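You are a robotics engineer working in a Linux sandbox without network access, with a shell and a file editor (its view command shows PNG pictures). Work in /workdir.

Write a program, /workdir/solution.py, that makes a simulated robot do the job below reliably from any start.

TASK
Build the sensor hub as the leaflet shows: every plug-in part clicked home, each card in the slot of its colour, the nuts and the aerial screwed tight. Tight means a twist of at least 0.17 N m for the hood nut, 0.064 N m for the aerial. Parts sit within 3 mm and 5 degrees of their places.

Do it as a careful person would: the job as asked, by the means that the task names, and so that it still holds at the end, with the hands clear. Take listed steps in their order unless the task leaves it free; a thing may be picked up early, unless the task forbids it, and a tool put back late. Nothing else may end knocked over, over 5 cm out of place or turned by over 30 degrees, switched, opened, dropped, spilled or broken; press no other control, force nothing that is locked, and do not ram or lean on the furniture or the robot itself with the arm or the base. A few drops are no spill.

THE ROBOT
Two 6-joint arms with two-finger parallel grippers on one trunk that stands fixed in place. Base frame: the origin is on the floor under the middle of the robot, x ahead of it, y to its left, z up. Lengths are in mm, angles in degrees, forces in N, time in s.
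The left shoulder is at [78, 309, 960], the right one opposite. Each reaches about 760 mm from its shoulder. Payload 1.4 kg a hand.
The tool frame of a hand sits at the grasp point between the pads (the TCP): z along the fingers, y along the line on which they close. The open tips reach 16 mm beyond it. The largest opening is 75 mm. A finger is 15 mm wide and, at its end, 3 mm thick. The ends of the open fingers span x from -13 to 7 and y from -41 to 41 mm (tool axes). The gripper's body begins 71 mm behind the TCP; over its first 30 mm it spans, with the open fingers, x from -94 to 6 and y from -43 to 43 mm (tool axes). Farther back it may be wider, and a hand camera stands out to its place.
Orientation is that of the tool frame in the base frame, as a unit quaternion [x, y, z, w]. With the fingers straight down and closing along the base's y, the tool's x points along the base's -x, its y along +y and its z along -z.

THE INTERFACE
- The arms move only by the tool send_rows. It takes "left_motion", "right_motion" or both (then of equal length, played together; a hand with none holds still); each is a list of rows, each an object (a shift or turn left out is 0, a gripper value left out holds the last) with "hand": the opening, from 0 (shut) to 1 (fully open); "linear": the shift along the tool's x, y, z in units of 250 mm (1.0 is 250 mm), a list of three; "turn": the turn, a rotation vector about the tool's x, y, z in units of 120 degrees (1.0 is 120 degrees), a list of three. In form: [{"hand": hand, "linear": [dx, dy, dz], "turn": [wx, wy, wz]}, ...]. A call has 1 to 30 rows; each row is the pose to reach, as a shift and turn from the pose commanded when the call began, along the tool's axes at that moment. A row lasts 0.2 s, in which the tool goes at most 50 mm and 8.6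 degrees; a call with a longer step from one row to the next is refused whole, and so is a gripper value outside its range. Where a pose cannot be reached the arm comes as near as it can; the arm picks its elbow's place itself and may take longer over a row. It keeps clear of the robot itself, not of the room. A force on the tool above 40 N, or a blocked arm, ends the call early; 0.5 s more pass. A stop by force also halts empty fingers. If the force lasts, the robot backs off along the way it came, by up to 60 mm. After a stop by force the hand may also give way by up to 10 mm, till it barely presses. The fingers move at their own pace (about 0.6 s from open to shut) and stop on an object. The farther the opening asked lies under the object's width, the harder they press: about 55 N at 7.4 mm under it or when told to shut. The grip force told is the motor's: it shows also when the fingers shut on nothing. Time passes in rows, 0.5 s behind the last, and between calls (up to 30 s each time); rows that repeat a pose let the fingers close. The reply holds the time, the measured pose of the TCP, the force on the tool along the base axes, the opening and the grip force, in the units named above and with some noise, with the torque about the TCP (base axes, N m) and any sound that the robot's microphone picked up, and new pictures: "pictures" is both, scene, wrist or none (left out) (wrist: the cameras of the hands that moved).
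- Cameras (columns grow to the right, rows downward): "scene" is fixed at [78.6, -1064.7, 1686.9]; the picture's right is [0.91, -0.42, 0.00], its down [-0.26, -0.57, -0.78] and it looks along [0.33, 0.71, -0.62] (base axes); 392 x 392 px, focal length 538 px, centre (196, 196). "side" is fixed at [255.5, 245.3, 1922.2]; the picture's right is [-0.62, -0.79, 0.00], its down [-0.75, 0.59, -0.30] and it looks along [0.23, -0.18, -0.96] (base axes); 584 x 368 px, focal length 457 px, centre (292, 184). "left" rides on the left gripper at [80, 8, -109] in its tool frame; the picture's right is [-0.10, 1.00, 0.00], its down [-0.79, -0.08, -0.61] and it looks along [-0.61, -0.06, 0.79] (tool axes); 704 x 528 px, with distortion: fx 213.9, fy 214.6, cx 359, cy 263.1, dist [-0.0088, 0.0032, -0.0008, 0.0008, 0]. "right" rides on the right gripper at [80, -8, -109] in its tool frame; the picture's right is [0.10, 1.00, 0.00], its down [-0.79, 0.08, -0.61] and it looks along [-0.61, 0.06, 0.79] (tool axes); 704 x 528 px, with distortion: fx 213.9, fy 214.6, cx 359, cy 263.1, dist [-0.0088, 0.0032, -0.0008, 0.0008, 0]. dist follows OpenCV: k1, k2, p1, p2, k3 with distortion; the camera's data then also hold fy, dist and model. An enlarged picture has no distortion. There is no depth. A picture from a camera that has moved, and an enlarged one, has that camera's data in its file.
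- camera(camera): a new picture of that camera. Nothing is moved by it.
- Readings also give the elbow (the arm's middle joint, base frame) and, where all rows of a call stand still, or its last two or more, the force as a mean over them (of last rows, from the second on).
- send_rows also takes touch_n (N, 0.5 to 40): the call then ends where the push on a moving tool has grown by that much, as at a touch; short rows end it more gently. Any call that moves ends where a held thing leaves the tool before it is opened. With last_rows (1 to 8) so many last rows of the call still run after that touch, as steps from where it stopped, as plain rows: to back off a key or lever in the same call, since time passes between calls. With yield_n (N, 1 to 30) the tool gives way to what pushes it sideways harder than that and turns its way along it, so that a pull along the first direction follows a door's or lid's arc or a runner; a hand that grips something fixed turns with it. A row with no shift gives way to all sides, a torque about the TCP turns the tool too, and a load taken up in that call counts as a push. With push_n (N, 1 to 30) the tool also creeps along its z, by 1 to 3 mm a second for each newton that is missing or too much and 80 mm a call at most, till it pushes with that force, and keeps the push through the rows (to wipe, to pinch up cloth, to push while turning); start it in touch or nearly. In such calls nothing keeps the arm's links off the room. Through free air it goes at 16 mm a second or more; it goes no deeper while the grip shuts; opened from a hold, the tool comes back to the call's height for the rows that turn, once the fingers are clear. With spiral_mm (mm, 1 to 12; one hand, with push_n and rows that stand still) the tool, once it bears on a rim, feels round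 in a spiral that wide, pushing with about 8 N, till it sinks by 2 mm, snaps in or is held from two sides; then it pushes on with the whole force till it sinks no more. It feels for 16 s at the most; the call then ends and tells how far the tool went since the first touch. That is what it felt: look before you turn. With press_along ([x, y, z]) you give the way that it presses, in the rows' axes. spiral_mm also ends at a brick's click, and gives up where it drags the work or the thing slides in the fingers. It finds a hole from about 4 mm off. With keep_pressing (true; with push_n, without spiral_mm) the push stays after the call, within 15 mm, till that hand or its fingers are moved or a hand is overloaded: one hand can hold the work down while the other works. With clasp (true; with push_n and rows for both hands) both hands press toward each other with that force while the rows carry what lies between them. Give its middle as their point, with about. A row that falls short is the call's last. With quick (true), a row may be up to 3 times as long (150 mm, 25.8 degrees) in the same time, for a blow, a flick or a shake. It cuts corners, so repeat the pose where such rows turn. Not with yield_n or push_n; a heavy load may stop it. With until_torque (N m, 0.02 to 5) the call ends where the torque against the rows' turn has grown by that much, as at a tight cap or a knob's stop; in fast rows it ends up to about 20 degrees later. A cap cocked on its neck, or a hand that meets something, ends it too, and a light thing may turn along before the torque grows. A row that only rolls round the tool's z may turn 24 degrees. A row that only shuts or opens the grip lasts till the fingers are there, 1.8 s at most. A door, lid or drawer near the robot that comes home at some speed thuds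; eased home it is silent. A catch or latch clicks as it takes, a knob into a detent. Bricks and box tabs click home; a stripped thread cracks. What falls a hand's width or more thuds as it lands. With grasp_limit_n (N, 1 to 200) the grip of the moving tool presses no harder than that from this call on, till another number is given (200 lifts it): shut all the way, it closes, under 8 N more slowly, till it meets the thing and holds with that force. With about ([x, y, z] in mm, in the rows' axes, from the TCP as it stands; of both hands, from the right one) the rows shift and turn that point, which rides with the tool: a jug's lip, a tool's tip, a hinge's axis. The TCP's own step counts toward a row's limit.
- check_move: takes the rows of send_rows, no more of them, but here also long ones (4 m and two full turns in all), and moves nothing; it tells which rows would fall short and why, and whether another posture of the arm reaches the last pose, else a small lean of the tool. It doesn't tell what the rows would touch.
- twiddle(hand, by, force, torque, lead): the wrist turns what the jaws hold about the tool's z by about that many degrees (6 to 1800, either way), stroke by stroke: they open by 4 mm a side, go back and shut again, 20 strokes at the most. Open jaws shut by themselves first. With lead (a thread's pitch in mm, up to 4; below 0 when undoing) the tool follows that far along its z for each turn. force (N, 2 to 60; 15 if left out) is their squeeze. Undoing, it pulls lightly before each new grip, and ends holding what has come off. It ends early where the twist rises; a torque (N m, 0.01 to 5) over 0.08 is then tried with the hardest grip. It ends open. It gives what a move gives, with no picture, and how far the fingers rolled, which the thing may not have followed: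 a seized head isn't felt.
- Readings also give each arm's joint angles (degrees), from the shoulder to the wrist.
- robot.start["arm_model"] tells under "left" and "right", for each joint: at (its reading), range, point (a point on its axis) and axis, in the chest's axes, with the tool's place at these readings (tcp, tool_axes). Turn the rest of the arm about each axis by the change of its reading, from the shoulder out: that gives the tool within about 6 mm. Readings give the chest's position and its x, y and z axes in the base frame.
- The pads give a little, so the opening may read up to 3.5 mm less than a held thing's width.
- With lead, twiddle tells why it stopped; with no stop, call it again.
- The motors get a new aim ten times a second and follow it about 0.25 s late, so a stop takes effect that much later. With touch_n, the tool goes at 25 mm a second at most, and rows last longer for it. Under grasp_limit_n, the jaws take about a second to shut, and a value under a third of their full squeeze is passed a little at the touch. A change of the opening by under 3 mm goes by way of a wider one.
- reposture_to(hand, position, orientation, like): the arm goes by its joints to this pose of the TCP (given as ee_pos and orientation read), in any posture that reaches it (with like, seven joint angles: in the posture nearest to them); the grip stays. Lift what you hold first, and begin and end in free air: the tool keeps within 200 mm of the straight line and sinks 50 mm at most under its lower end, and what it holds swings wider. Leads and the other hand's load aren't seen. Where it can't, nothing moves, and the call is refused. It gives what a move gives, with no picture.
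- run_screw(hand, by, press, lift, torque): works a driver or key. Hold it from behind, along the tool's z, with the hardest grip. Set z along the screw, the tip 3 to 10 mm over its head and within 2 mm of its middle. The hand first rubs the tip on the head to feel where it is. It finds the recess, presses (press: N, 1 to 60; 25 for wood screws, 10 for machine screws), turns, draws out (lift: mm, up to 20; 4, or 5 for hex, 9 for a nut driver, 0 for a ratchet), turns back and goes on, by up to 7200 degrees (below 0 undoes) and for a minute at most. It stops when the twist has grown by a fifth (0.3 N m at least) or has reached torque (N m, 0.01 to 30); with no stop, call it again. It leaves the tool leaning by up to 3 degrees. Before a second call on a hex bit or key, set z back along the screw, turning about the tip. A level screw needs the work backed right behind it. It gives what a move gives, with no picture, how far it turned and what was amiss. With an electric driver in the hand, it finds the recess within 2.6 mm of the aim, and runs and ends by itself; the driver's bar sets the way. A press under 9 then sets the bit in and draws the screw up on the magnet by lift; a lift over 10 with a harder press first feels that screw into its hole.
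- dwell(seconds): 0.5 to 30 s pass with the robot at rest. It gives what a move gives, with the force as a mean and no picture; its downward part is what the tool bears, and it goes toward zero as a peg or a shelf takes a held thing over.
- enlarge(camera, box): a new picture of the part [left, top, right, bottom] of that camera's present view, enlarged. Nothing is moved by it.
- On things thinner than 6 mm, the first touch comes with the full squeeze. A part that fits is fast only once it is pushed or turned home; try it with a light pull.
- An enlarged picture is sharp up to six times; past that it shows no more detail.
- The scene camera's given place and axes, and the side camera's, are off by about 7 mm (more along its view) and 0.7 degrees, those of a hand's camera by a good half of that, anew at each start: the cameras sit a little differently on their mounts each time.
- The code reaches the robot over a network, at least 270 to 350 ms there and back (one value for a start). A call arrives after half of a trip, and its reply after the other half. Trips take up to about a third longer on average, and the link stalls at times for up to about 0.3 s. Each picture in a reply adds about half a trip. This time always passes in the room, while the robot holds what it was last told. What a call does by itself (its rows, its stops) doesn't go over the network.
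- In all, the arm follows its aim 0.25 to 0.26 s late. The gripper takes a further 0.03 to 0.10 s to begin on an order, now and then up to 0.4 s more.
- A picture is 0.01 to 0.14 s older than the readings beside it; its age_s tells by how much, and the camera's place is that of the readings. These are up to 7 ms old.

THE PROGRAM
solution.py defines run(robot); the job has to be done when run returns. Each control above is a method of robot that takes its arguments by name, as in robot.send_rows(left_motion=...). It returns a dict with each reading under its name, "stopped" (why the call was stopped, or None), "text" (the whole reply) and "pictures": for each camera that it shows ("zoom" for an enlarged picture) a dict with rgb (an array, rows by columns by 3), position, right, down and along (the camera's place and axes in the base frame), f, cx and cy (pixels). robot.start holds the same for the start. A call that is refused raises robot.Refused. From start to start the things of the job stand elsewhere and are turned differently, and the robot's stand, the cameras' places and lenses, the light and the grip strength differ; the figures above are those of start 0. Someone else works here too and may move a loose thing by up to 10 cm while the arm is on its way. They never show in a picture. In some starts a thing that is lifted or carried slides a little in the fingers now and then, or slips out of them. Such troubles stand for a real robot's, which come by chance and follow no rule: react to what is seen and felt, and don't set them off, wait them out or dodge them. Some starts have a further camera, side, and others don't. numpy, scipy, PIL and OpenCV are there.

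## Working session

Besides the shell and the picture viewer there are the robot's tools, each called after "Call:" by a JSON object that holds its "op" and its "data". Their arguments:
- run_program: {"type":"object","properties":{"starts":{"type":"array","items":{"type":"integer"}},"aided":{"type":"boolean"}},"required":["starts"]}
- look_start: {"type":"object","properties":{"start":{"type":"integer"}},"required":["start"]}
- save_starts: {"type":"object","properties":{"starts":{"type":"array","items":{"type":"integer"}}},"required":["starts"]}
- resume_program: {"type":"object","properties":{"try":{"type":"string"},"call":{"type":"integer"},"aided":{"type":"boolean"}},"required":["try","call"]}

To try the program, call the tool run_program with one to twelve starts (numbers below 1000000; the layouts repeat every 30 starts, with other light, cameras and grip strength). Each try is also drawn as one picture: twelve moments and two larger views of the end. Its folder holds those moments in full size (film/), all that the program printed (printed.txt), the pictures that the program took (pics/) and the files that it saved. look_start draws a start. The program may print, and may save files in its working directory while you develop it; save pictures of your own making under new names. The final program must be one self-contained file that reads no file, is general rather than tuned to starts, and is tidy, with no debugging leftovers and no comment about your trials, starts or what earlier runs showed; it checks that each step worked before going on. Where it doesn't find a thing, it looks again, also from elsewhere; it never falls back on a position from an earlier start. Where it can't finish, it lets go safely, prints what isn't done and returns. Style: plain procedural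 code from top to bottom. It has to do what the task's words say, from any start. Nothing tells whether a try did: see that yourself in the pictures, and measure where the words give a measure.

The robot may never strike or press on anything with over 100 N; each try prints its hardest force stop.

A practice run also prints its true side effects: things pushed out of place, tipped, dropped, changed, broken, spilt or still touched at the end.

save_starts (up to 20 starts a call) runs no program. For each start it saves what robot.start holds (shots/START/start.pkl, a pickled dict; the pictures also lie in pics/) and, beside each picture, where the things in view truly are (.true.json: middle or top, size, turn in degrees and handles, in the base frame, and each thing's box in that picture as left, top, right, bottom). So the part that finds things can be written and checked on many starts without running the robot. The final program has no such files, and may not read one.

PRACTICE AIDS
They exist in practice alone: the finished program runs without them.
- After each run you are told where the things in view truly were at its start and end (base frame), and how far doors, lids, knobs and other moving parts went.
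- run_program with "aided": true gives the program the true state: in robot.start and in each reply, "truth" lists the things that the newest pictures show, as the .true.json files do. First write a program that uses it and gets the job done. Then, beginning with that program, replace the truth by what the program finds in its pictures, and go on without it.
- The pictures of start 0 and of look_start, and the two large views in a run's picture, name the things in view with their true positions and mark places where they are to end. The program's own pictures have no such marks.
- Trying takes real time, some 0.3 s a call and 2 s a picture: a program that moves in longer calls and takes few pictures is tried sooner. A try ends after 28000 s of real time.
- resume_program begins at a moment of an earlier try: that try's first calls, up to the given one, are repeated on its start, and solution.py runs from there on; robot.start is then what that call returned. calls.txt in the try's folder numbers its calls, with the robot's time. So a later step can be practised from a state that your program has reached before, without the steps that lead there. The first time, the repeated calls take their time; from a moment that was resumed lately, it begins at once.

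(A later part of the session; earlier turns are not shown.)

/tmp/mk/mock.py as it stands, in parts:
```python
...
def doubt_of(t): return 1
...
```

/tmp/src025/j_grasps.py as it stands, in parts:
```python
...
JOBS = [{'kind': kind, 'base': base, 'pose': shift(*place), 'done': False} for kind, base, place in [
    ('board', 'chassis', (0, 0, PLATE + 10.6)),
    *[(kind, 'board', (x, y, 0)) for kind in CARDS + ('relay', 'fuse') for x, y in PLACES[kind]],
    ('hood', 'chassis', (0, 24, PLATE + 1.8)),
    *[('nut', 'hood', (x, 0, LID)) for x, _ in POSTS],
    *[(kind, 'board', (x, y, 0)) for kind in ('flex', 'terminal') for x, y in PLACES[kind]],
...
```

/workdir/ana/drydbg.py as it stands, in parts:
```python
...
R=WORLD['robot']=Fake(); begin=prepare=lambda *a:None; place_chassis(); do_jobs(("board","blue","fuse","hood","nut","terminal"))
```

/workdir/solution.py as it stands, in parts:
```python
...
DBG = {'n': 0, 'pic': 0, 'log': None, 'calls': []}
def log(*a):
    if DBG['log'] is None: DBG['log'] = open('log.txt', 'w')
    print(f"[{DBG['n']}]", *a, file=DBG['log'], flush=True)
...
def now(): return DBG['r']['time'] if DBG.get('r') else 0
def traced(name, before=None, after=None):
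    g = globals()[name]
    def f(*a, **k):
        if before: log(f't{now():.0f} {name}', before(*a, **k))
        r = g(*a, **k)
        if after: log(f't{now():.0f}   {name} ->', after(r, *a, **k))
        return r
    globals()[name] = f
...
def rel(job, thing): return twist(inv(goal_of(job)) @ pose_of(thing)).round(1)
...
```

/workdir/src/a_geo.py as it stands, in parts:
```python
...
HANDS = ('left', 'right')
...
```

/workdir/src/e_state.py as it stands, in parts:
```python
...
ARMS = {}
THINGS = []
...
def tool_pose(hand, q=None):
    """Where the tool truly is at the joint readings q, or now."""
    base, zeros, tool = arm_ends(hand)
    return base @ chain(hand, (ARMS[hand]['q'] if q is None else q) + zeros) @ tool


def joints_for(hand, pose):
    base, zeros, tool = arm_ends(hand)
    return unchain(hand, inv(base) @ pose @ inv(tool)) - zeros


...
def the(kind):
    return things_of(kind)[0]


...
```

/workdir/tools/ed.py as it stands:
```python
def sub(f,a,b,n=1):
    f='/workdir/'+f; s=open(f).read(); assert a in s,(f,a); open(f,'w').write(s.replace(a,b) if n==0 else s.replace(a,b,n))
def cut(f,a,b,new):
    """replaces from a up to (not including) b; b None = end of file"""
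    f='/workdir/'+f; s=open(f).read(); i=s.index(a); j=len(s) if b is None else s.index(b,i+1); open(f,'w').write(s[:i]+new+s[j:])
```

```bash
cd /workdir; cat src/m_build.py src/n_main.py; cat ana/mock.py
```

```text
# ---------------------------------------------------------------- building the hub

# How high over its place a part first meets what guides it there, and below which height it is past that.
RIMS = {'board': (6.5, 2.5), 'hood': (13, 3.5), 'nut': (9.5, 7.6), 'aerial': (5.5, 3.8),
        **{kind: (SOCKETS[kind][2], SOCKETS[kind][2] + 0.3) for kind in SOCKETS}, **{colour: (20, 13) for colour in CARDS}}
# For what is screwed on: the grip under which the fingers slip when it is tight, and the twist to reach.
TIGHT = {'nut': (36, 0.26), 'aerial': (30, 0.13)}
# How far a plug leans when it is set into its socket, and how far it is then drawn back from the socket's corner.
LEAN = 7
SETBACK = 3.5


def see_hub(picture, job):
    """Corrects the poses of the hub's large parts by a picture. Tells whether the one that a job builds on was seen."""
    seen = {kind: register(picture, the(kind)) for kind in BIG[::-1] if kind == 'chassis' or the(kind)['home']}
    return seen[job['base']]


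def look_at_job(hands, job, thing):
    """Looks at a job's place and its part with each of the hands. Tells whether both were seen."""
    base = part = False
    for hand in hands:
        big = job['kind'] in BIG
        picture = snap(hand, corners_of(the('chassis')) if big else np.array([goal_of(job)[:3, 3], place_of(thing)]), 10 if big else 60)
        if not (seen := see_hub(picture, job)) and hand == hands[-1] and not base:
            loosen(the('chassis'), (15, 15, 0, 0, 0, 5))
            seen = see_hub(picture, job)
        base |= seen
        part |= see_held(picture, thing)
    return base and part


def height_over(job, thing):
    return apply(inv(goal_of(job)), pose_of(thing)[:3, 3])[2]


def turning_range(hand, job):
    """The longest run of headings, clockwise, through which the hand can turn the held part on its thread."""
    thing, angles = ARMS[hand]['held'], np.arange(360, -360, -5)
    tools = np.array([goal_of(job) @ upright(0, 0, 2, angle) @ inv(own_pose(thing)) for angle in angles])
    runs = np.split(angles, np.flatnonzero(approach_cost(hand, tools) > 2.5))
    return max((run[1:] for run in runs), key=len)


def way_round(hand, job):
    """Which way round the held part is to go on: a nut at the start of a stroke, a fuse as suits the hand."""
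    if job['kind'] in SCREWED:
        return turn(0, 0, next(iter(turning_range(hand, job)), 0) - 6)
    turns, cloud = [turn(0, 0, angle) for angle in range(0, 360, SYMMETRY.get(job['kind'], 360))], obstacles()
    tools = [goal_of(job) @ way @ inv(own_pose(ARMS[hand]['held'])) for way in turns]
    return turns[np.argmin([reach_cost(hand, pose) + min(9, crowding(ARMS[hand]['width'] + 4, pose, cloud, 2.5)) for pose in tools])]


def watching(hand, job, tool):
    """Brings the other hand to where its camera sees the job from another side. Gives the hands that see it."""
    kind = job['kind']
    target = apply(goal_of(job), vec(80 * SIDE[hand], 0, CORNERS[kind][:, 2].max()) if kind in BIG else vec(0, 0, RIMS[kind][0] + 5))
    view = viewpoint(OTHER[hand], target, 240 if kind in BIG else 210, 55, working=joints_for(hand, tool(0)))
    if view is None:
        return [hand]
    travel(OTHER[hand], view, 75, alone=False)
    return [hand, OTHER[hand]]


def line_up(hand, job, tool):
    """Brings the held part to a little over its place, by sight. Gives the hands that watch, or none if that fails."""
    kind, thing = job['kind'], ARMS[hand]['held']
    heights = (100, 55, 22) if kind == 'hood' else (90, 45, 16) if kind == 'board' else RIMS[kind][0] + vec(35, 9)
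    if min(leeway(joints_for(hand, tool(height))) for height in (0, HEADROOM[kind])) < -1:
        return []
    loosen(the('chassis'), (0.3, 0.3, 0, 0, 0, 0.1))
    travel(hand, tool(heights[0]))
    hands = watching(hand, job, tool) if kind not in SOCKETS and holding(hand) else [hand]
    for height in heights[1:]:
        seen = holding(hand) and look_at_job(hands, job, thing)
        if holding(hand) and hands == [hand] and (not seen or doubt_of(thing) > 1.6):
            hands = watching(hand, job, tool)
            seen = look_at_job(hands, job, thing)
        if not seen:
            return []
        settle(hand, tool(height), 2, 2, goal_of(job)[:3, 3])
        if miss_of(hand, tool(height), pose_of(thing)[:3, 3])[0] > 10:
            return []
    return hands


def leaning(kind, corner, offset):
    """A plug's pose over its socket when it leans toward a corner of it, drawn back from that by an offset."""
    low = shift(*corner * HOLDS[kind][2:4] / 2, 0)
    return shift(*-offset * corner, 0) @ low @ turn(-LEAN * corner[1], LEAN * corner[0], 0) @ inv(low)


def roomy_corners(hand, job, tool):
    """The corners of a socket toward which the held plug can lean, the best first."""
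    cloud, kind, corners = obstacles(), job['kind'], np.array(list(itertools.product((-1.0, 1.0), repeat=2)))
    costs = np.zeros(4)
    for (i, corner), offset in itertools.product(enumerate(corners), (0, SETBACK)):
        pose = tool(RIMS[kind][0] - 1, leaning(kind, corner, offset))
        costs[i] += min(20, reach_cost(hand, pose)) + (5 - clearance(gripper(ARMS[hand]['width']), pose, cloud, 5)) ** 2 / 8
    return [corners[i] for i in np.argsort(costs) if costs[i] < costs.min() + 1.5]


def tuck_in(hand, job, tool, corner):
    """Sets a leaning plug down with its low corner in the socket, pushes that into the socket's corner, and rights it."""
    kind, rim = job['kind'], RIMS[job['kind']][0]
    point, way = apply(goal_of(job), vec(0, 0, rim)), goal_of(job)[:3, :2] @ corner
    settle(hand, tool(rim, leaning(kind, corner, SETBACK)), 1.2, 3, point, 3.5)
    bear(hand, tool(rim - 2, leaning(kind, corner, SETBACK)), point, 2, 4)
    cornered, righted = joints_for(hand, tool(rim - 1.5, leaning(kind, corner, 0))), joints_for(hand, tool(rim - 1.5))
    path = [*np.linspace(ARMS[hand]['q'], cornered, 8)[1:], *np.linspace(cornered, righted, 11), *[righted] * 11]
    sideways, down = np.interp(range(30), (0, 7, 19, 22), (0.8, 3, 3, 0)), np.interp(range(30), (12, 20, 25, 28), (3, 7, 7, 1))
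    play({hand: leading(hand, path, 1000) + (np.outer(sideways, way) - np.outer(down, (0, 0, 1))) @ yielding(hand, point)[:, :3].T})


def lower_in(hand, job, tool):
    """Lowers the held part straight into what guides it to its place."""
    kind, point, rim = job['kind'], goal_of(job)[:3, 3], RIMS[job['kind']][0]
    settle(hand, tool(rim), 0.6, 5, point + (0, 0, rim), *((5, 115) if kind in BIG else (3, 30)))
    bear(hand, tool(rim - 10 if kind in SCREWED else 0), point, 3, 7)


def is_caught(hand, job):
    """Tugs a part that stands on a stud to and fro, which also leads it over the stud's middle. Tells whether it stays put."""
    thing, point, here = ARMS[hand]['held'], goal_of(job)[:3, 3], tool_pose(hand)
    way, ends = 8 * unit((point - pose_of(thing)[:3, 3]) * (1, 1, 0)), []
    for tug in (way, -way):
        play({hand: leading(hand, [joints_for(hand, shift(*tug) @ here)], 3) - 2.5 * yielding(hand, point)[:, 2]})
        ends.append(pose_of(thing)[:2, 3])
    play({hand: leading(hand, [joints_for(hand, here)], 4) - 2.5 * yielding(hand, point)[:, 2]})
    return norm(ends[0] - ends[1]) < 6


def is_in_place(job, thing):
    """Whether a part is past the rim of what guides it; a large one has to be down in its place."""
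    kind, (rim, past) = job['kind'], RIMS[job['kind']]
    points = CORNERS[kind] * (1, 1, 0) * (kind in BIG)
    off = apply(inv(goal_of(job)) @ pose_of(thing), points) - points
    height, aside = off[:, 2].max(), np.linalg.norm(off[:, :2], axis=1).max()
    return height < past and aside < 2 + min(rim - height, 7) / 2


def has_entered(hands, job, thing):
    loosen(thing, (1, 1, 2, 1, 1, 1) if job['kind'] in BIG else (0.3, 0.3, 0.4, 0.5, 0.5, 0.5))
    return (look_at_job(hands, job, thing) or job['kind'] not in BIG) and is_in_place(job, thing)


def clicked(since):
    return WORLD['heard'][since:][-1:] == ['snap']


def grip_anew(hand):
    """Lets a part settle in its socket and takes it again a little higher up. Tells whether the fingers have it."""
    arm, thing = ARMS[hand], ARMS[hand]['held']
    pose = pose_of(thing)
    play({hand: [resting(hand)] * 3}, arm['width'] + 6)
    slide(hand, raised(tool_pose(hand), 2 + (pose @ arm['hold']['pose'] - tool_pose(hand))[2, 3]), pace=6)
    grip(hand, 0)
    set_pose(thing, pose, (1, 1, 1.5, 3, 3, 1), hand)
    return abs(arm['width'] + 1 - arm['hold']['width']) < 3


def push_home(hand, job, tool, since):
    """Bears down on a plug-in part, harder each time, till it has clicked.

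    While the board lies loose, one that is all the way down counts without a click: a pull would lift the board."""
    thing, give = ARMS[hand]['held'], -yielding(hand, goal_of(job)[:3, 3])[:, 2]
    for force in (18, 24, 29):
        if force > 18 and not clicked(since) and height_over(job, thing) < min(RIMS[job['kind']][0] - 1.5, 8) and not grip_anew(hand):
            let_go(hand)
            break
        if not clicked(since):
            rest = resting(hand, joints_for(hand, tool(0)))
            play({hand: [rest + give * part for part in [*np.linspace(6, force, 7), force, force, *np.linspace(force, 2, 5)]]})
    return clicked(since) or (not the('hood')['home'] and height_over(job, thing) < 2)


def twist_of(hand):
    """The torque that the wrist's roll joint exerts beyond its friction."""
    return np.radians(abs(ARMS[hand]['aim'] - ARMS[hand]['q'])[5] - FRICTION[5]) * STIFFNESS[5]


def stays_on(hand):
    """Pulls lightly at the held part. Tells whether its thread holds it."""
    here = tool_pose(hand)
    play({hand: leading(hand, [joints_for(hand, raised(here, 8))], 4)})
    rise = (tool_pose(hand) - here)[2, 3]
    play({hand: [resting(hand)] * 2})
    return rise < 4.5


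def screw_home(hand, job):
    """Turns a nut or the aerial down its thread stroke by stroke, till two slow tries have met the twist that it needs."""
    thing, (squeeze, wanted), point = ARMS[hand]['held'], TIGHT[job['kind']], goal_of(job)[:3, 3]
    angles, hold, width = turning_range(hand, job), inv(own_pose(thing)), ARMS[hand]['width']
    if len(angles) < 13:
        return False

    def stroke(height, sweep, step=20):
        return [joints_for(hand, goal_of(job) @ upright(0, 0, height, angles[0] - angle) @ hold) for angle in np.linspace(0, sweep, int(sweep / step) + 2)]

    def pressing(path, pace):
        aims = leading(hand, path, pace)
        return {hand: aims[:1] + list(aims[1:] - 1.5 * yielding(hand, point)[:, 2])}

    def resists():
        for q in stroke(height, 55, 8)[1:]:
            if not play(pressing([q], 18)) or twist_of(hand) > wanted:
                return ARMS[hand]['synced']
        return False
    park(OTHER[hand])
    height, sweep, stiff, tight, turned = height_over(job, thing), np.ptp(angles), False, 0, 0
    for _ in range(2 * int(3000 / sweep) + 6):
        grip(hand, 0, grasp_limit_n=squeeze)
        if abs(ARMS[hand]['width'] - width) > 4:
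            grip(hand, width + 10, grasp_limit_n=200)
            let_go(hand)
            lose(thing)
            return False
        if stiff:
            stiff = resists()
            tight += stiff
        else:
            stiff = not play(pressing(stroke(height, sweep)[1:], 130), quick=True, until_torque=wanted) or twist_of(hand) > wanted
            if not turned and not stays_on(hand):
                grip(hand, 0, grasp_limit_n=200)
                return False
            turned += sweep
        if tight == 2 or turned > 4000:
            break
        grip(hand, width + 26)
        height, back = 1.5, (angles[0] - yaw_of(inv(goal_of(job)) @ pose_of(thing)) + 30) % 360 - 30
        follow(hand, stroke(9, max(back, 0))[::-1], 130, quick=True)
        settle(hand, tool_pose(hand, stroke(height, 0)[0]), 1.5, 3)
    grip(hand, width + 10, grasp_limit_n=200)
    if not tight:
        print(f"The {job['kind']} turns on and on, and may not be tight.")
    return True


def set_home(job, thing):
    kind, turned = job['kind'], yaw_of(inv(goal_of(job)) @ pose_of(thing))
    slack = (0.5, 0.5, 0.3, 0.1, 0.1, 0.2) if kind in BIG else (0.3, 0.3, 0.5, 1, 1, 1)
    set_pose(thing, goal_of(job) @ turn(0, 0, turned - wrap(turned, SYMMETRY.get(kind, 360))), slack, home=the(job['base']))
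    job['done'] = True


def fit_in(hand, job):
    """Puts the held part in its place, and lets go of it once it is home."""
    thing, kind, way = ARMS[hand]['held'], job['kind'], way_round(hand, job)

    def tool(height, lean=np.eye(4)):
        return goal_of(job) @ shift(0, 0, height) @ lean @ way @ inv(own_pose(thing))
    job['failed'].append((hand, ARMS[hand]['hold']['pose']))
    hands = line_up(hand, job, tool)
    for number in range(6):
        since = len(WORLD['heard'])
        if number == 1 and hands == [hand]:
            hands = watching(hand, job, tool)
        if not (hands and holding(hand) and look_at_job(hands, job, thing)):
            return
        if kind in SOCKETS:
            corners = roomy_corners(hand, job, tool)
            tuck_in(hand, job, tool, corners[number % len(corners)])
        else:
            lower_in(hand, job, tool)
        if clicked(since) or ((kind not in SCREWED or is_caught(hand, job)) and has_entered(hands, job, thing)):
            if kind in BIG or (screw_home(hand, job) if kind in SCREWED else push_home(hand, job, tool, since)):
                job['failed'].pop()
                if thing['hand']:
                    let_go(hand)
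                return set_home(job, thing)
        if not holding(hand):
            return
        slide(hand, raised(tool_pose(hand), max(4, RIMS[kind][0] + 9 - height_over(job, thing))), pace=12)
        if kind in SCREWED:
            hands = line_up(hand, job, tool) if abs(yaw_of(inv(tool(0)) @ tool_pose(hand))) > 30 else hands


def check_board():
    """Looks from two sides whether the board still sits on its pins, and puts it back if it does not."""
    job, board, seen = JOBS[0], the('board'), False
    if not job['done'] or the('hood')['home']:
        return
    set_pose(board, pose_of(board), (3, 3, 3, 2, 2, 2))
    for hand in HANDS:
        if (view := viewpoint(hand, goal_of(job)[:3, 3], 300)) is not None:
            travel(hand, view, 75)
            loosen(the('chassis'), (2, 2, 0, 0, 0, 1))
            picture = snap(hand, corners_of(the('chassis')), 15)
            seen |= register(picture, the('chassis')) & register(picture, board)
    if seen and is_in_place(job, board):
        return set_home(job, board)
    job['done'] = False
    do_job(job)


def do_job(job):
    """Fetches a part and fits it, with several tries. The board is checked before it is covered, and after a setback on it."""
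    for number in range(5):
        if not job['done'] and (job['kind'] == 'hood' or (number and job['base'] == 'board')):
            check_board()
        hand = fetch(job) if not job['done'] and (job['base'] == 'chassis' or the(job['base'])['home']) else None
        if hand is None:
            break
        fit_in(hand, job)
        set_aside(hand)


def prepare():
    pictures = survey(lambda: False)
    look_round([thing['kind'] for thing in THINGS if not thing['found']], lambda: len(known()) == len(THINGS))
    if search('chassis'):
        map_table(pictures)


def attempt(step, *arguments):
    """Runs a step. If the robot refuses a call in it, the hands put down what they hold."""
    for action in (lambda: step(*arguments), clear_hands):
        try:
            return action()
        except WORLD['robot'].Refused as refusal:
            print('Refused:', refusal)
            for arm in ARMS.values():
                arm['synced'] = False


def clear_hands():
    for hand in HANDS:
        set_aside(hand)
    for hand in HANDS:
        park(hand)


def run(robot):
    begin(robot)
    attempt(prepare)
    if the('chassis')['found']:
        attempt(place_chassis)
        for job in JOBS:
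            attempt(do_job, job)
    attempt(clear_hands)
    undone = [job['kind'] for job in JOBS if not job['done']]
    print('Not done: ' + ', '.join(undone) if undone else 'The hub is built.')
# kinematic dry run of the whole program from a surveyed state: ana/mock.py run...
import sys,time; sys.path.insert(0,'/workdir/tools'); from off import *
exec(src(*sorted(f[9:] for f in glob.glob('/workdir/src/[a-y]_*.py'))))
V='-v' in sys.argv
class Fake:
    Refused=type('Refused',(Exception,),{})
    def __init__(s): s.q={h:ARMS[h]['q'].copy() for h in HANDS}; s.w={h:75 for h in HANDS}; s.t=0; s.n=0; s.pics=0; s.next={}; s.worst=(99,'')
    def reply(s,text=''):
        s.n+=1; s.t+=.85; r={'text':text,'stopped':None}
        for h in HANDS: r.update({h+'_ee_pos':apply(shoulder(h),chain(h,s.q[h])[:3,3]),h+'_joint angles':np.insert(s.q[h],2,0),h+'_grip_width':s.w[h]})
        return r
    def reposture_to(s,**k): return s.reply()
    def twiddle(s,hand,**k): s.t+=60; return s.reply('the twist rose')
    def send_rows(s,**k):
        for h in HANDS:
            rows=k.get(h+'_motion')
            if rows:
                assert len(rows)<=30; n=len(rows); last=np.eye(4)
                for r in rows:
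                    P=from_twist(np.r_[np.array(r.get('linear',(0,0,0)))*250,np.array(r.get('turn',(0,0,0)))*120]); d=twist(inv(last)@P); last=P
                    assert k.get('quick') or norm(d[:3])<=50 and norm(d[3:])<=8.6,d
                    if 'hand' in r: s.w[h]=r['hand']*75 if r['hand']>0 else s.next.get(h,10)
                if 'linear' in rows[0] and not PUSH[0]: s.q[h]=np.clip(NEXTQ.pop(h,ARMS[h]['aim']),LOWEST,HIGHEST)
        s.t+=.2*n; return s.reply('heard: snap' if PUSH[0] else '')
PUSH=[0]; LOG=[]
def say(*a): LOG.append(' '.join(map(str,a))); V and print(f'  {R.t:.0f}',*a)
def snap(hand,p,m=0): R.pics+=1; R.t+=.8; return {}
def register(*a,**k): return True
def confirm(h,t): R.pics+=1; return True
def discover(h):
    R.pics+=1
    for t in THINGS: t['found']='anchor' in t
def survey(done,views=None): return []
def look_round(*a): pass
def wrapf(name,f): 
    g=globals()[name]; globals()[name]=lambda *a,**k: f(g,*a,**k)
def f(g,hand,thing,hold): R.next[hand]=hold['width']-1; r=g(hand,thing,hold); R.next.pop(hand); return r
wrapf('close_on',f)
def f(g,*a): PUSH[0]=1; r=g(*a); PUSH[0]=0; return r
wrapf('push_home',f)
def f(g,hand,pose,*a,**k): r=g(hand,pose,*a,**k); R.q[hand]=np.clip(joints_for(hand,pose),LOWEST,HIGHEST); take_readings(R.reply()); return r
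wrapf('bear',f)
def f(g,hand,path,*a,**k): NEXTQ[hand]=path[-1]; return g(hand,path,*a,**k)
NEXTQ={}
wrapf('leading',f)
def f(g,hand,job,tool):
    c=g(hand,job,tool); k=job['kind']; gap=min(clearance(gripper(ARMS[hand]['width']),tool(RIMS[k][0]-1,leaning(k,c[0],o)),obstacles(),5) for o in (0,3.5)); gap<2.5 and say(f'gap{gap:.1f}'); return c
wrapf('roomy_corners',f)
def is_caught(*a): R.t+=6; return True
def doubt_of(t): return 1
def f(g,hand,job): r=turning_range(hand,job); say(f'S{np.ptp(r) if len(r) else 0}'); R.t+=150; return True
wrapf('screw_home',f)
def tl(P): return f"{180-lean_of(P):.0f}"
def f(g,hand,thing,hold):
    P=pose_of(thing)@hold['pose']; say(f"{thing['kind']}:{hand[0]}{hold['use'][0]}{tl(P)}/{hold['width']:.0f}"+(f" at {place_of(thing).round()} open {hold['opening']-hold['width']:.0f} q {joints_for(hand,P).round()}" if V else '')); return g(hand,thing,hold)
wrapf('pick',f)
def f(g,hand,spot): say('>'+(f'{spot[:2,3].round()} {joints_for(hand,spot@inv(own_pose(ARMS[hand]["held"]))).round()}' if V else '')); return g(hand,spot)
wrapf('put_down',f)
def f(g,giver,job):
    r=g(giver,job); say(f"H{'' if r else 'FAIL'}{tl(inv(own_pose(the(job['kind']))))}/{ARMS[OTHER[giver]].get('hold',{}).get('width')}"); return r
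wrapf('hand_over',f)
def f(g,way): a=pose_of(the('chassis')); g(way); b=pose_of(the('chassis')); say(f"DRAG{a[:2,3].round()}{yaw_of(a):.0f}>{b[:2,3].round()}{yaw_of(b):.0f}({hub_cost(*b[:2,3],yaw_of(b)):.1f})")
wrapf('drag',f)
def f(g,hand,goal):
    path=g(hand,goal); qs=np.concatenate([np.linspace(a,b,8) for a,b in zip([ARMS[hand]['q']]+path,path)]); cloud=np.concatenate([obstacles(),arm_points(OTHER[hand])]); L=load_of(hand)
    gap=min(clearance(L,tool_pose(hand,q),cloud,10) for q in qs[::2]) if '-c' in sys.argv else 9
    if gap<2: say(f'!route{gap:.0f}')
    return path
wrapf('route',f)
def f(g,*a,**k): r=g(*a,**k); r is None and say('!noview'); return r
wrapf('viewpoint',f)
for run in [a for a in sys.argv[1:] if a[0]!='-']:
    run=run.replace('_','_start'); w,a,t,_=pickle.load(open(sorted(glob.glob(f'/workdir/runs/{run}/ck_[rs][eu]*.pkl'))[0],'rb'))
    WORLD.clear(); WORLD.update(w,kept=[]); ARMS.update(a); THINGS[:]=t; LOG.clear(); t0=time.time()
    for h in HANDS: ARMS[h].update(q=joints_for(h,PARKED[h]),synced=False,width=75,stuck=np.zeros(6))
    for j in JOBS: j['done']=False
    R=WORLD['robot']=Fake(); place_chassis()
    for job in JOBS:
        do_job(job)
        if not job['done']: say('NOT:'+job['kind']+('' if all('anchor' in t for t in things_of(job['kind'])) else '(unseen)'))
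        if not job['done'] and job['kind'] in BIG: ARMS['left']['held']=None; set_pose(the(job['kind']),goal_of(job),np.zeros(6),home=True)
    print(run,f'cpu {time.time()-t0:.0f} time {R.t:.0f} calls {R.n} pics {R.pics}',' '.join(LOG) if not V else '')
```

```bash
cd /workdir; cat dev/dbg.py dev/t11.py; cat ana/drydbg.py; cat m.sh
```

```text
# ---------------------------------------------------------------- DEV
import pickle, time, os, traceback, json
np.set_printoptions(precision=2, suppress=True, linewidth=220)
DBG = {'n': 0, 'pic': 0, 'log': None, 'calls': []}
def log(*a):
    if DBG['log'] is None: DBG['log'] = open('log.txt', 'w')
    print(f"[{DBG['n']}]", *a, file=DBG['log'], flush=True)
def extra(r):
    return ' | '.join(l for l in r['text'].split('\n') if (not l.startswith(('left', 'right', 'time', 'chest')) or 'hand out' in l) and 'of its own' not in l)
_call = call
class TimeUp(BaseException): pass
def call(name, **kw):
    if now() > DBG.get('cap', 1e9): DBG['cap'] = 1e9; raise TimeUp()
    try: r = _call(name, **kw)
    except Exception as e:
        DBG['n'] += 1; log('REFUSED', name, str(e)[:200]); raise
    DBG['n'] += 1; DBG['r'] = r if 'left_ee_pos' in r else DBG.get('r')
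    DBG['calls'].append((name, {k: v for k, v in kw.items() if not k.endswith('motion')}, {k: v for k, v in r.items() if k not in ('pictures', 'text')}, {h: dict(q=ARMS[h]['q'], aim=ARMS[h].get('aim')) for h in HANDS}))
    if extra(r) or r.get('stopped'): log('   >', name, r.get('stopped'), extra(r))
    return r
_enlarged = enlarged
def enlarged(hand, corners):
    p = _enlarged(hand, corners); p['n'] = DBG['n']
    cv2.imwrite(f"p{p['n']:04d}.jpg", p['rgb'][..., ::-1], [cv2.IMWRITE_JPEG_QUALITY, 96, cv2.IMWRITE_JPEG_SAMPLING_FACTOR, cv2.IMWRITE_JPEG_SAMPLING_FACTOR_444])
    pickle.dump({**{k: v for k, v in p.items() if k != 'rgb'}, 'fits': [], 'arms': {h: (ARMS[h]['q'], ARMS[h]['width']) for h in HANDS}}, open(f"p{p['n']:04d}.pkl", 'wb'))
    return p
_fit = fit
def fit(picture, shape, guess, spread, others=(), search=12, start=None):
    r = _fit(picture, shape, guess, spread, others, search, start); DBG['fit'] = (guess, spread, others, search, r); return r
_fit.last = None
_correct = correct
def correct(rates, residual, noise, gate):
    DBG['chi'] = residual @ np.linalg.inv(rates @ WORLD['spread'] @ rates.T + noise) @ residual
    return _correct(rates, residual, noise, gate)
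def kind_of(shape): return next((k for k, s in SHAPES.items() if s is shape), None)
_measure = measure
def measure(picture, shape, function, slots, others, *a, **k):
    DBG['chi'] = -1; t = time.process_time(); ok = _measure(picture, shape, function, slots, others, *a, **k)
    guess, spread, others, search, (pose, share, found, noise) = DBG['fit']
    log(f"   see p{picture.get('n')} {picture['hand'][0]} {kind_of(shape)} {'ok' if ok else 'NO'} sh {share:.2f} chi {DBG['chi']:.0f} srch {search:.0f} d", twist(inv(guess) @ pose).round(1), 'sd', np.sqrt(np.diag(noise)).round(1), f'{time.process_time() - t:.1f}s')
    name = f"p{picture.get('n', 0):04d}.pkl"
    if os.path.exists(name):
        d = pickle.load(open(name, 'rb')); d['fits'].append(dict(kind=kind_of(shape), guess=guess, spread=spread, search=search, pose=pose, share=share, ok=ok, others=[(kind_of(s), T, len(s)) for s, T in others])); pickle.dump(d, open(name, 'wb'))
    return ok
def checkpoint(name):
    pickle.dump(({k: v for k, v in WORLD.items() if k != 'robot'}, ARMS, THINGS, DBG['n']), open(f'ck_{name}.pkl', 'wb')); pickle.dump([j['done'] for j in JOBS], open(f'jobs_{name}.pkl', 'wb')); log('CHECKPOINT', name, DBG['n'])
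def restore(robot, path):
    w, a, t, DBG['n'] = pickle.load(open(path, 'rb')); WORLD.update(w, robot=robot); ARMS.update({h: {'stuck': np.zeros(6), **v} for h, v in a.items()}); THINGS[:] = t
    for j, d in zip(JOBS, pickle.load(open(path.replace('ck_', 'jobs_'), 'rb'))): j['done'] = d
_recognise = recognise
def recognise(picture, thing, poses):
    t = time.process_time(); ok = _recognise(picture, thing, poses)
    log(f"  recog p{picture.get('n')} {thing['kind']} {len(poses)} {'YES' if ok else 'no'}", *([place_of(thing).round(), round(yaw_of(pose_of(thing))), round(lean_of(pose_of(thing)))] if ok else [p[:3, 3].round() for p in poses[:1]]), f'{time.process_time() - t:.1f}s')
    name = f"p{picture.get('n', 0):04d}.pkl"; d = pickle.load(open(name, 'rb'))
    d.setdefault('recog', []).append(dict(kind=thing['kind'], poses=poses, ok=ok, camera=camera_pose(picture['hand'], picture['q']))); pickle.dump(d, open(name, 'wb'))
    return ok
def force(hand):
    r = DBG['r']; return np.array(r.get(hand + '_mean force', r[hand + '_contact_force']))
def run(robot):
    try: main(robot)
    except TimeUp: log('TIME UP'); print('TIME UP; done:', *[j['kind'] for j in JOBS if j['done']])
    except Exception: log(traceback.format_exc()); print("CRASH", traceback.format_exc()[-90:])
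    finally: pickle.dump(DBG['calls'], open('calls.pkl', 'wb')); checkpoint('end')
def now(): return DBG['r']['time'] if DBG.get('r') else 0
def traced(name, before=None, after=None):
    g = globals()[name]
    def f(*a, **k):
        if before: log(f't{now():.0f} {name}', before(*a, **k))
        r = g(*a, **k)
        if after: log(f't{now():.0f}   {name} ->', after(r, *a, **k))
        return r
    globals()[name] = f
def pz(P): return f'{P[:3, 3].round(1)} yaw {yaw_of(P):.1f} lean {lean_of(P):.1f}'
def rel(job, thing): return twist(inv(goal_of(job)) @ pose_of(thing)).round(1)
traced('pick', lambda h, t, g: f"{h} {t['kind']} {g['use']} w{g['width']:.0f} open{g['opening']:.0f} tilt{180 - lean_of(pose_of(t) @ g['pose']):.0f} at {pz(pose_of(t))} q{joints_for(h, pose_of(t) @ g['pose']).round()}", lambda r, h, t, g: f"{r} width {ARMS[h]['width']}")
traced('put_down', lambda h, s: f"{h} {pz(s)}")
traced('close_on', None, lambda r, h, t, g: f"{r} width {ARMS[h]['width']} of {g['width']:.1f}")
traced('hand_over', lambda h, j: h, lambda r, *a: r)
traced('confirm', None, lambda r, h, t: f"{t['kind']} {r}")
traced('lose', lambda t: f"{t['kind']} {place_of(t).round()}")
traced('drag', lambda w: f"{pz(pose_of(the('chassis')))} to {pz(w[-1])}", lambda r, w: pz(pose_of(the('chassis'))))
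traced('line_up', lambda h, j, t: f"{h} {j['kind']} goal {pz(goal_of(j))}", lambda r, h, j, t: f"{r} {rel(j, ARMS[h]['held']) if ARMS[h]['held'] else ''} q{ARMS[h]['q'].round()}")
traced('settle', None, lambda r, h, p, w, t, point=None, *a: f"{vec(*miss_of(h, p, p[:3, 3] if point is None else point)).round(1)} F{force(h).round()}")
traced('bear', None, lambda r, h, p, point, *a: f"{vec(*miss_of(h, p, point)).round(1)} F{force(h).round()}")
traced('tuck_in', lambda h, j, t, c: f"{c} from {rel(j, ARMS[h]['held'])}", lambda r, h, j, *a: f"{rel(j, ARMS[h]['held'])} F{force(h).round()}")
traced('lower_in', None, lambda r, h, j, *a: f"{rel(j, ARMS[h]['held'])}")
traced('has_entered', None, lambda r, hs, j, t: f"{j['kind']} {r} {rel(j, t)}")
traced('push_home', None, lambda r, h, j, *a: f"{r} {rel(j, ARMS[h]['held'])}")
traced('screw_home', lambda h, j: f"range {turning_range(h, j)[[0, -1]]}", lambda r, h, j: f"{r}")
traced('twist_of', None, lambda r, h: f"{r:.2f} lag {(ARMS[h]['aim'] - resting(h)).round(1)} F{force(h).round()} T{DBG['r'][h + '_wrist_torque']} z {tool_pose(h)[:3, 3].round(1)} w {ARMS[h]['width']} g {DBG['r'][h + '_grasp_force']}")
traced('do_job', lambda j: f"===== {j['kind']} {j['pose'][:2, 3]}", lambda r, j: f"{j['kind']} DONE={j['done']} cpu {time.process_time():.0f}")
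traced('set_aside', lambda h: ARMS[h]['held'] and ARMS[h]['held']['kind'])
traced('viewpoint', None, lambda r, *a, **k: r is not None)
def start_no(): return int(os.getcwd().split('start')[-1].split('_')[0])
def do_jobs(kinds=None):
    for i, job in enumerate(JOBS):
        if not job['done'] and (kinds is None or job['kind'] in kinds) and (job['base'] == 'chassis' or the(job['base'])['home']):
            attempt(do_job, job); checkpoint(f'j{i:02d}')
    for hand in HANDS: park(hand)
    print('t', round(now()), 'cpu', round(time.process_time()), 'not:', *[j['kind'] for j in JOBS if not j['done'] and (kinds is None or j['kind'] in kinds)])
_is_caught = is_caught
def is_caught(hand, job):
    global play
    inner, seen = play, [rel(job, ARMS[hand]['held'])[:3]]
    def play(*a, **k): r = inner(*a, **k); seen.append(rel(job, ARMS[hand]['held'])[:3]); return r
    try: r = _is_caught(hand, job)
    finally: play = inner
    log(f"t{now():.0f} is_caught {r} span {norm((seen[1] - seen[2])[:2]):.1f}", *seen); log(f"NOTE tug{norm((seen[1] - seen[2])[:2]):.1f}h{seen[-1][2]:.1f}"); return r
def main(robot):
    n = start_no(); DBG['cap'] = 1200
    begin(robot); log(os.getcwd()); prepare(); checkpoint('survey')
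    place_chassis(); checkpoint('placed')
    do_jobs(('board', 'fuse') + CARDS if n < 210 else ('board', 'hood', 'flex', 'terminal') if n < 240 else ('hood', 'nut', 'aerial'))
# runs the dev build against a crude fake robot, only to catch typos in the wrappers
import sys,os,re; sys.argv=sys.argv[:1]+['-']; 
s=open('/workdir/ana/mock.py').read().split('for run in [a for a')[0]
s=s.replace("exec(src(*sorted(f[9:] for f in glob.glob('/workdir/src/[a-y]_*.py'))))","exec(open('/workdir/solution.py').read())")
s=s.replace("r={'text':text,'stopped':None}","r={'text':text,'stopped':None,'time':s.t,**{h+k:[0,0,0] for h in HANDS for k in ('_contact_force','_wrist_torque')}}")
exec(s); os.makedirs('/tmp/x_start35',exist_ok=True); os.chdir('/tmp/x_start35')
w,a,t,_=pickle.load(open('/workdir/runs/018_start35/ck_replay.pkl','rb')); WORLD.update(w,kept=[]); ARMS.update(a); THINGS[:]=t
for h in HANDS: ARMS[h].update(q=joints_for(h,PARKED[h]),synced=False,width=75,stuck=np.zeros(6))
R=WORLD['robot']=Fake(); begin=prepare=lambda *a:None; place_chassis(); do_jobs(("board","blue","fuse","hood","nut","terminal"))
#!/bin/bash
cd /workdir; cat src/[a-y]_*.py dev/dbg.py "$@" > solution.py; python3 -m py_compile solution.py; date
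```

```bash
cd /workdir; cat > /tmp/e2.py <<'EOF'
exec(open('/workdir/tools/ed.py').read())
sub('dev/dbg.py','''traced('push_home', None, lambda r, h, j, *a: f"{r} {rel(j, ARMS[h]['held'])}")''','''traced('push_home', None, lambda r, h, j, *a: f"{r} {rel(j, ARMS[h]['held']) if ARMS[h]['held'] else 'let go'}")
traced('grip_anew', None, lambda r, h: f"{r} width {ARMS[h]['width']}")
traced('check_board', lambda: 'begin', lambda r: f"{JOBS[0]['done']}")
_stays_on = stays_on
def stays_on(hand):
    global play
    inner, seen = play, [tool_pose(hand)[2, 3]]
    def play(*a, **k): r = inner(*a, **k); seen.append(tool_pose(hand)[2, 3]); return r
    try: r = _stays_on(hand)
    finally: play = inner
    log(f"t{now():.0f} stays_on {r}", (np.array(seen) - seen[0]).round(1)); log(f"NOTE rise{seen[1] - seen[0]:.1f}"); return r
_feel_bench = feel_bench
def feel_bench(hand, pose):
    z = tool_pose(hand, joints_for(hand, pose))[2, 3]; q = joints_for(hand, pose); DBG['chi'] = -1
    r = _feel_bench(hand, pose)
    log(f"t{now():.0f} feel_bench {r} dz {tool_pose(hand, q)[2, 3] - z:.1f} chi {DBG['chi']:.1f}"); return r''')
sub('dev/dbg.py',''' and (job['base'] == 'chassis' or the(job['base'])['home']):''',':')
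sub('ana/mock.py',"def doubt_of(t): return 1","def doubt_of(t): return 1\ndef feel_bench(*a): R.t+=4; return True\ndef stays_on(*a): return True")
sub('ana/mock.py',"for j in JOBS: j['done']=False","for j in JOBS: j.update(done=False,failed=[])\n    for th in THINGS: th['home']=None")
sub('ana/mock.py',"home=True)","home=the(job['base']))")
sub('ana/drydbg.py',"for h in HANDS: ARMS[h].update(q","for th in THINGS: th['home']=None\nfor h in HANDS: ARMS[h].update(q")
EOF
python3 /tmp/e2.py; export OMP_NUM_THREADS=1 OPENBLAS_NUM_THREADS=1; ./m.sh dev/t11.py; (time python3 ana/drydbg.py) 2>&1 | tail -8 & python3 ana/mock.py 025_181 2>&1 | tail -8; wait
```

```text
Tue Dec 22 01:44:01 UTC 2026
t 1109 cpu 92 not:

real	1m36.949s
user	1m32.222s
sys	0m0.368s
025_start181 cpu 129 time 1592 calls 392 pics 164 fuse:lf0/10 > fuse:lf0/10 > terminal:lf0/14 > nut:rf0/24 > DRAG[480.  99.]-91>[396. 100.]-100(1.1) board:lf1/39 blue:lg1/56 H44/32 NOT:yellow red:lg1/56 H36/32 relay:rf10/28 relay:lf0/15 relay:lf0/28 fuse:lf0/26 fuse:lf0/10 hood:rf28/18 nut:lf0/24 S235 nut:rf0/24 S240 flex:rf0/12 > flex:lf0/12 flex:rf0/24 > flex:lf0/12 flex:rf20/12 flex:rf10/24 terminal:lf0/14 terminal:rf0/14 terminal:rf0/14 > terminal:lf0/14 aerial:rf2/15 S55
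```

```bash
cd /workdir; export OMP_NUM_THREADS=1 OPENBLAS_NUM_THREADS=1; (python3 -m cProfile -o /tmp/p.out ana/mock.py 025_183 | cut -c1-900; python3 - <<'EOF'
import pstats
p=pstats.Stats('/tmp/p.out'); p.sort_stats('cumulative')
import io,sys
s=io.StringIO(); p.stream=s; p.print_stats(38); print('\n'.join(l[:130] for l in s.getvalue().split('\n')[6:]))
EOF
) > /tmp/o1.txt 2>&1 & python3 ana/mock.py -v 025_181 2>&1 | cut -c1-170 > /tmp/o2.txt; wait; cat /tmp/o1.txt; cat /tmp/o2.txt | head -70
```

```text
025_start183 cpu 135 time 1717 calls 441 pics 178 relay:rf0/15 > fuse:lf0/10 > flex:rf0/12 > terminal:lf0/14 > nut:rf0/24 > DRAG[540.  -8.]-89>[412.   0.]-90(0.0) NOT:board blue:lr0/26 > blue:lg0/56 H36/12 yellow:lg19/56 H36/32 red:lc20/32 > red:lg0/56 H20/12 relay:rf10/28 relay:lf28/28 relay:lf20/15 fuse:lf20/10 fuse:lf44/26 hood:rf44/56 > hood:rf20/18 nut:rr44/24 > nut:lf0/24 S240 nut:rf0/24 S240 flex:rf28/24 flex:rf10/12 flex:rf0/12 flex:rf0/12 > flex:rf0/12 terminal:rf0/14 terminal:lf10/14 terminal:rf0/22 > terminal:rf0/14 aerial:rf1/15 S240

   ncalls  tottime  percall  cumtime  percall filename:lineno(function)
    396/1    0.126    0.000  136.850  136.850 {built-in method builtins.exec}
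        1    0.001    0.001  136.850  136.850 ana/mock.py:1(<module>)
       20    0.001    0.000  112.550    5.628 <string>:2214(do_job)
       20    0.001    0.000   84.862    4.243 <string>:1774(fetch)
       46    0.010    0.000   80.019    1.740 <string>:1502(plan)
76198/25670    0.116    0.000   79.354    0.003 {built-in method builtins.min}
       67    0.005    0.000   66.219    0.988 <string>:1781(<genexpr>)
    19311   34.267    0.002   66.002    0.003 <string>:871(clearance)
    12032    0.146    0.000   52.444    0.004 <string>:1404(crowding)
  560/229    0.004    0.000   44.794    0.196 ana/mock.py:36(<lambda>)
       66    0.186    0.003   42.639    0.646 <string>:1455(picking_costs)
  2089494   28.738    0.000   28.738    0.000 {method 'reduce' of 'numpy.ufunc' objects}
       19    0.002    0.000   27.688    1.457 <string>:2164(fit_in)
    95/76    0.001    0.000   26.000    0.342 <string>:960(travel)
13096/9106    0.014    0.000   25.991    0.003 {built-in method builtins.any}
      190    0.001    0.000   25.974    0.137 <string>:964(<genexpr>)
       20    2.389    0.119   24.017    1.201 <string>:1526(plan_by_table)
        1    0.001    0.001   22.661   22.661 <string>:1906(place_chassis)
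    19066    1.633    0.000   21.917    0.001 <string>:894(reach_cost)
     7312    0.075    0.000   20.126    0.003 <string>:907(approach_cost)
       19    0.001    0.000   19.881    1.046 <string>:1982(line_up)
       95    0.026    0.000   19.617    0.206 ana/mock.py:66(f)
       95    0.066    0.001   18.371    0.193 <string>:916(route)
    20796    2.234    0.000   17.822    0.001 <string>:538(joints_for)
   272694    0.401    0.000   17.628    0.000 {method 'all' of 'numpy.ndarray' objects}
        2    0.001    0.001   17.086    8.543 <string>:1758(clear_area)
       30    0.001    0.000   16.268    0.542 ana/mock.py:56(f)
       30    0.004    0.000   16.262    0.542 <string>:1628(pick)
    55059    2.790    0.000   13.842    0.000 <string>:106(chain)
   525590    3.204    0.000   12.924    0.000 <string>:44(turn)
     6696    0.042    0.000   12.467    0.002 <string>:929(<genexpr>)
      368    0.066    0.000   12.460    0.034 <string>:690(play)
       49    0.275    0.006   11.994    0.245 <string>:1417(fitting_costs)
    20796    6.323    0.000   10.680    0.001 <string>:114(unchain)
      276    0.010    0.000   10.571    0.038 <string>:722(follow)
        7    0.000    0.000   10.512    1.502 <string>:1971(watching)
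      731    0.292    0.000   10.313    0.014 <string>:679(paced)



  0 fuse:lf0/10 at [306.  83. 749.] open 16 q [ 35.  32. 114.  29.  90.  57.]
  15 >[266. 188.] [ 18.  13. 146.  17.  90.  93.]
  26 fuse:lf0/10 at [339. 218. 749.] open 16 q [ 15.  30. 119.  27.  90.  10.]
  40 >[282. 252.] [ 18.  19. 137.  20.  90. -27.]
  51 terminal:lf0/14 at [365. 168. 749.] open 16 q [ 31.  31. 116.  28.  90. -71.]
  64 >[409. 428.] [-27.  39. 103.  34.  90.  64.]
  78 nut:rf0/24 at [331. -29. 747.] open 16 q [40. 47. 91. 41. 88. 35.]
  97 >[ 266. -116.] [ 31.  22. 136.  20.  88. 103.]
  137 DRAG[480.  99.]-91>[396. 100.]-100(1.1)
  137 board:lf1/39 at [545. 393. 764.] open 16 q [  -6.   60.   61.   56.   90. -105.]
  183 blue:lg1/56 at [347. 597. 744.] open 16 q [-41.  50.  85.  41.  91. -53.]
  223 H44/32
  251 NOT:yellow
  251 red:lg1/56 at [405. 340. 744.] open 16 q [ -0.  38. 107.  32.  90. -55.]
  289 H36/32
  318 relay:rf10/28 at [322. -79. 754.] open 16 q [ 41.  31. 114.  29.  79. -72.]
  360 relay:lf0/15 at [293. 331. 754.] open 16 q [  1.  17. 138.  20.  90. -54.]
  404 relay:lf0/28 at [274. 130. 754.] open 16 q [ 41.  26. 123.  25.  90. -13.]
  442 fuse:lf0/26 at [282. 252. 749.] open 16 q [  4.  17. 140.  19.  90.  49.]
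  482 fuse:lf0/10 at [266. 188. 749.] open 16 q [ 18.  13. 146.  17.  90.  93.]
  537 hood:rf28/18 at [ 497. -137.  780.] open 16 q [21. 36. 95. 21. 97. 17.]
  576 nut:lf0/24 at [ 266. -116.  747.] open 16 q [ 59.  51.  82.  43.  90. 109.]
  623 S235
  776 nut:rf0/24 at [ 440. -246.  747.] open 16 q [ 7. 49. 87. 42. 88.  3.]
  821 S240
  974 flex:rf0/12 at [ 280. -226.  759.] open 16 q [ 28.  17. 143.  19.  88. -79.]
  993 >[ 297. -131.] [ 35.  32. 117.  29.  88.  -8.]
  1004 flex:lf0/12 at [ 298. -132.  759.] open 16 q [ 57.  58.  67.  51.  90. 102.]
  1051 flex:rf0/24 at [ 361. -251.  759.] open 16 q [ 12.  33. 115.  30.  88. -29.]
  1070 >[ 281. -115.] [ 30.  26. 127.  25.  88.  77.]
  1082 flex:lf0/12 at [ 282. -116.  759.] open 16 q [ 57.  53.  77.  46.  90. 102.]
  1130 flex:rf20/12 at [ 551. -399.  759.] open 16 q [-10.  63.  58.  54. 108.  80.]
  1178 flex:rf10/24 at [ 564. -227.  759.] open 16 q [ 7. 69. 46. 53. 88. -1.]
  1225 terminal:lf0/14 at [410. 428. 749.] open 16 q [-27.  39. 103.  34.  90.  64.]
  1276 terminal:rf0/14 at [ 288. -183.  749.] open 16 q [ 23.  26. 126.  26.  88.  15.]
  1321 terminal:rf0/14 at [273. -47. 749.] open 16 q [ 53.  36. 109.  33.  88. -37.]
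  1334 >[282. -83.] [ 38.  33. 114.  31.  88.  40.]
  1346 terminal:lf0/14 at [282. -84. 749.] open 16 q [56. 54. 74. 48. 90. 56.]
  1392 aerial:rf2/15 at [ 364. -328.  780.] open 16 q [ -8.  36. 111.  33.  86.   7.]
  1439 S55
025_start181 cpu 104 time 1592 calls 392 pics 164 
```

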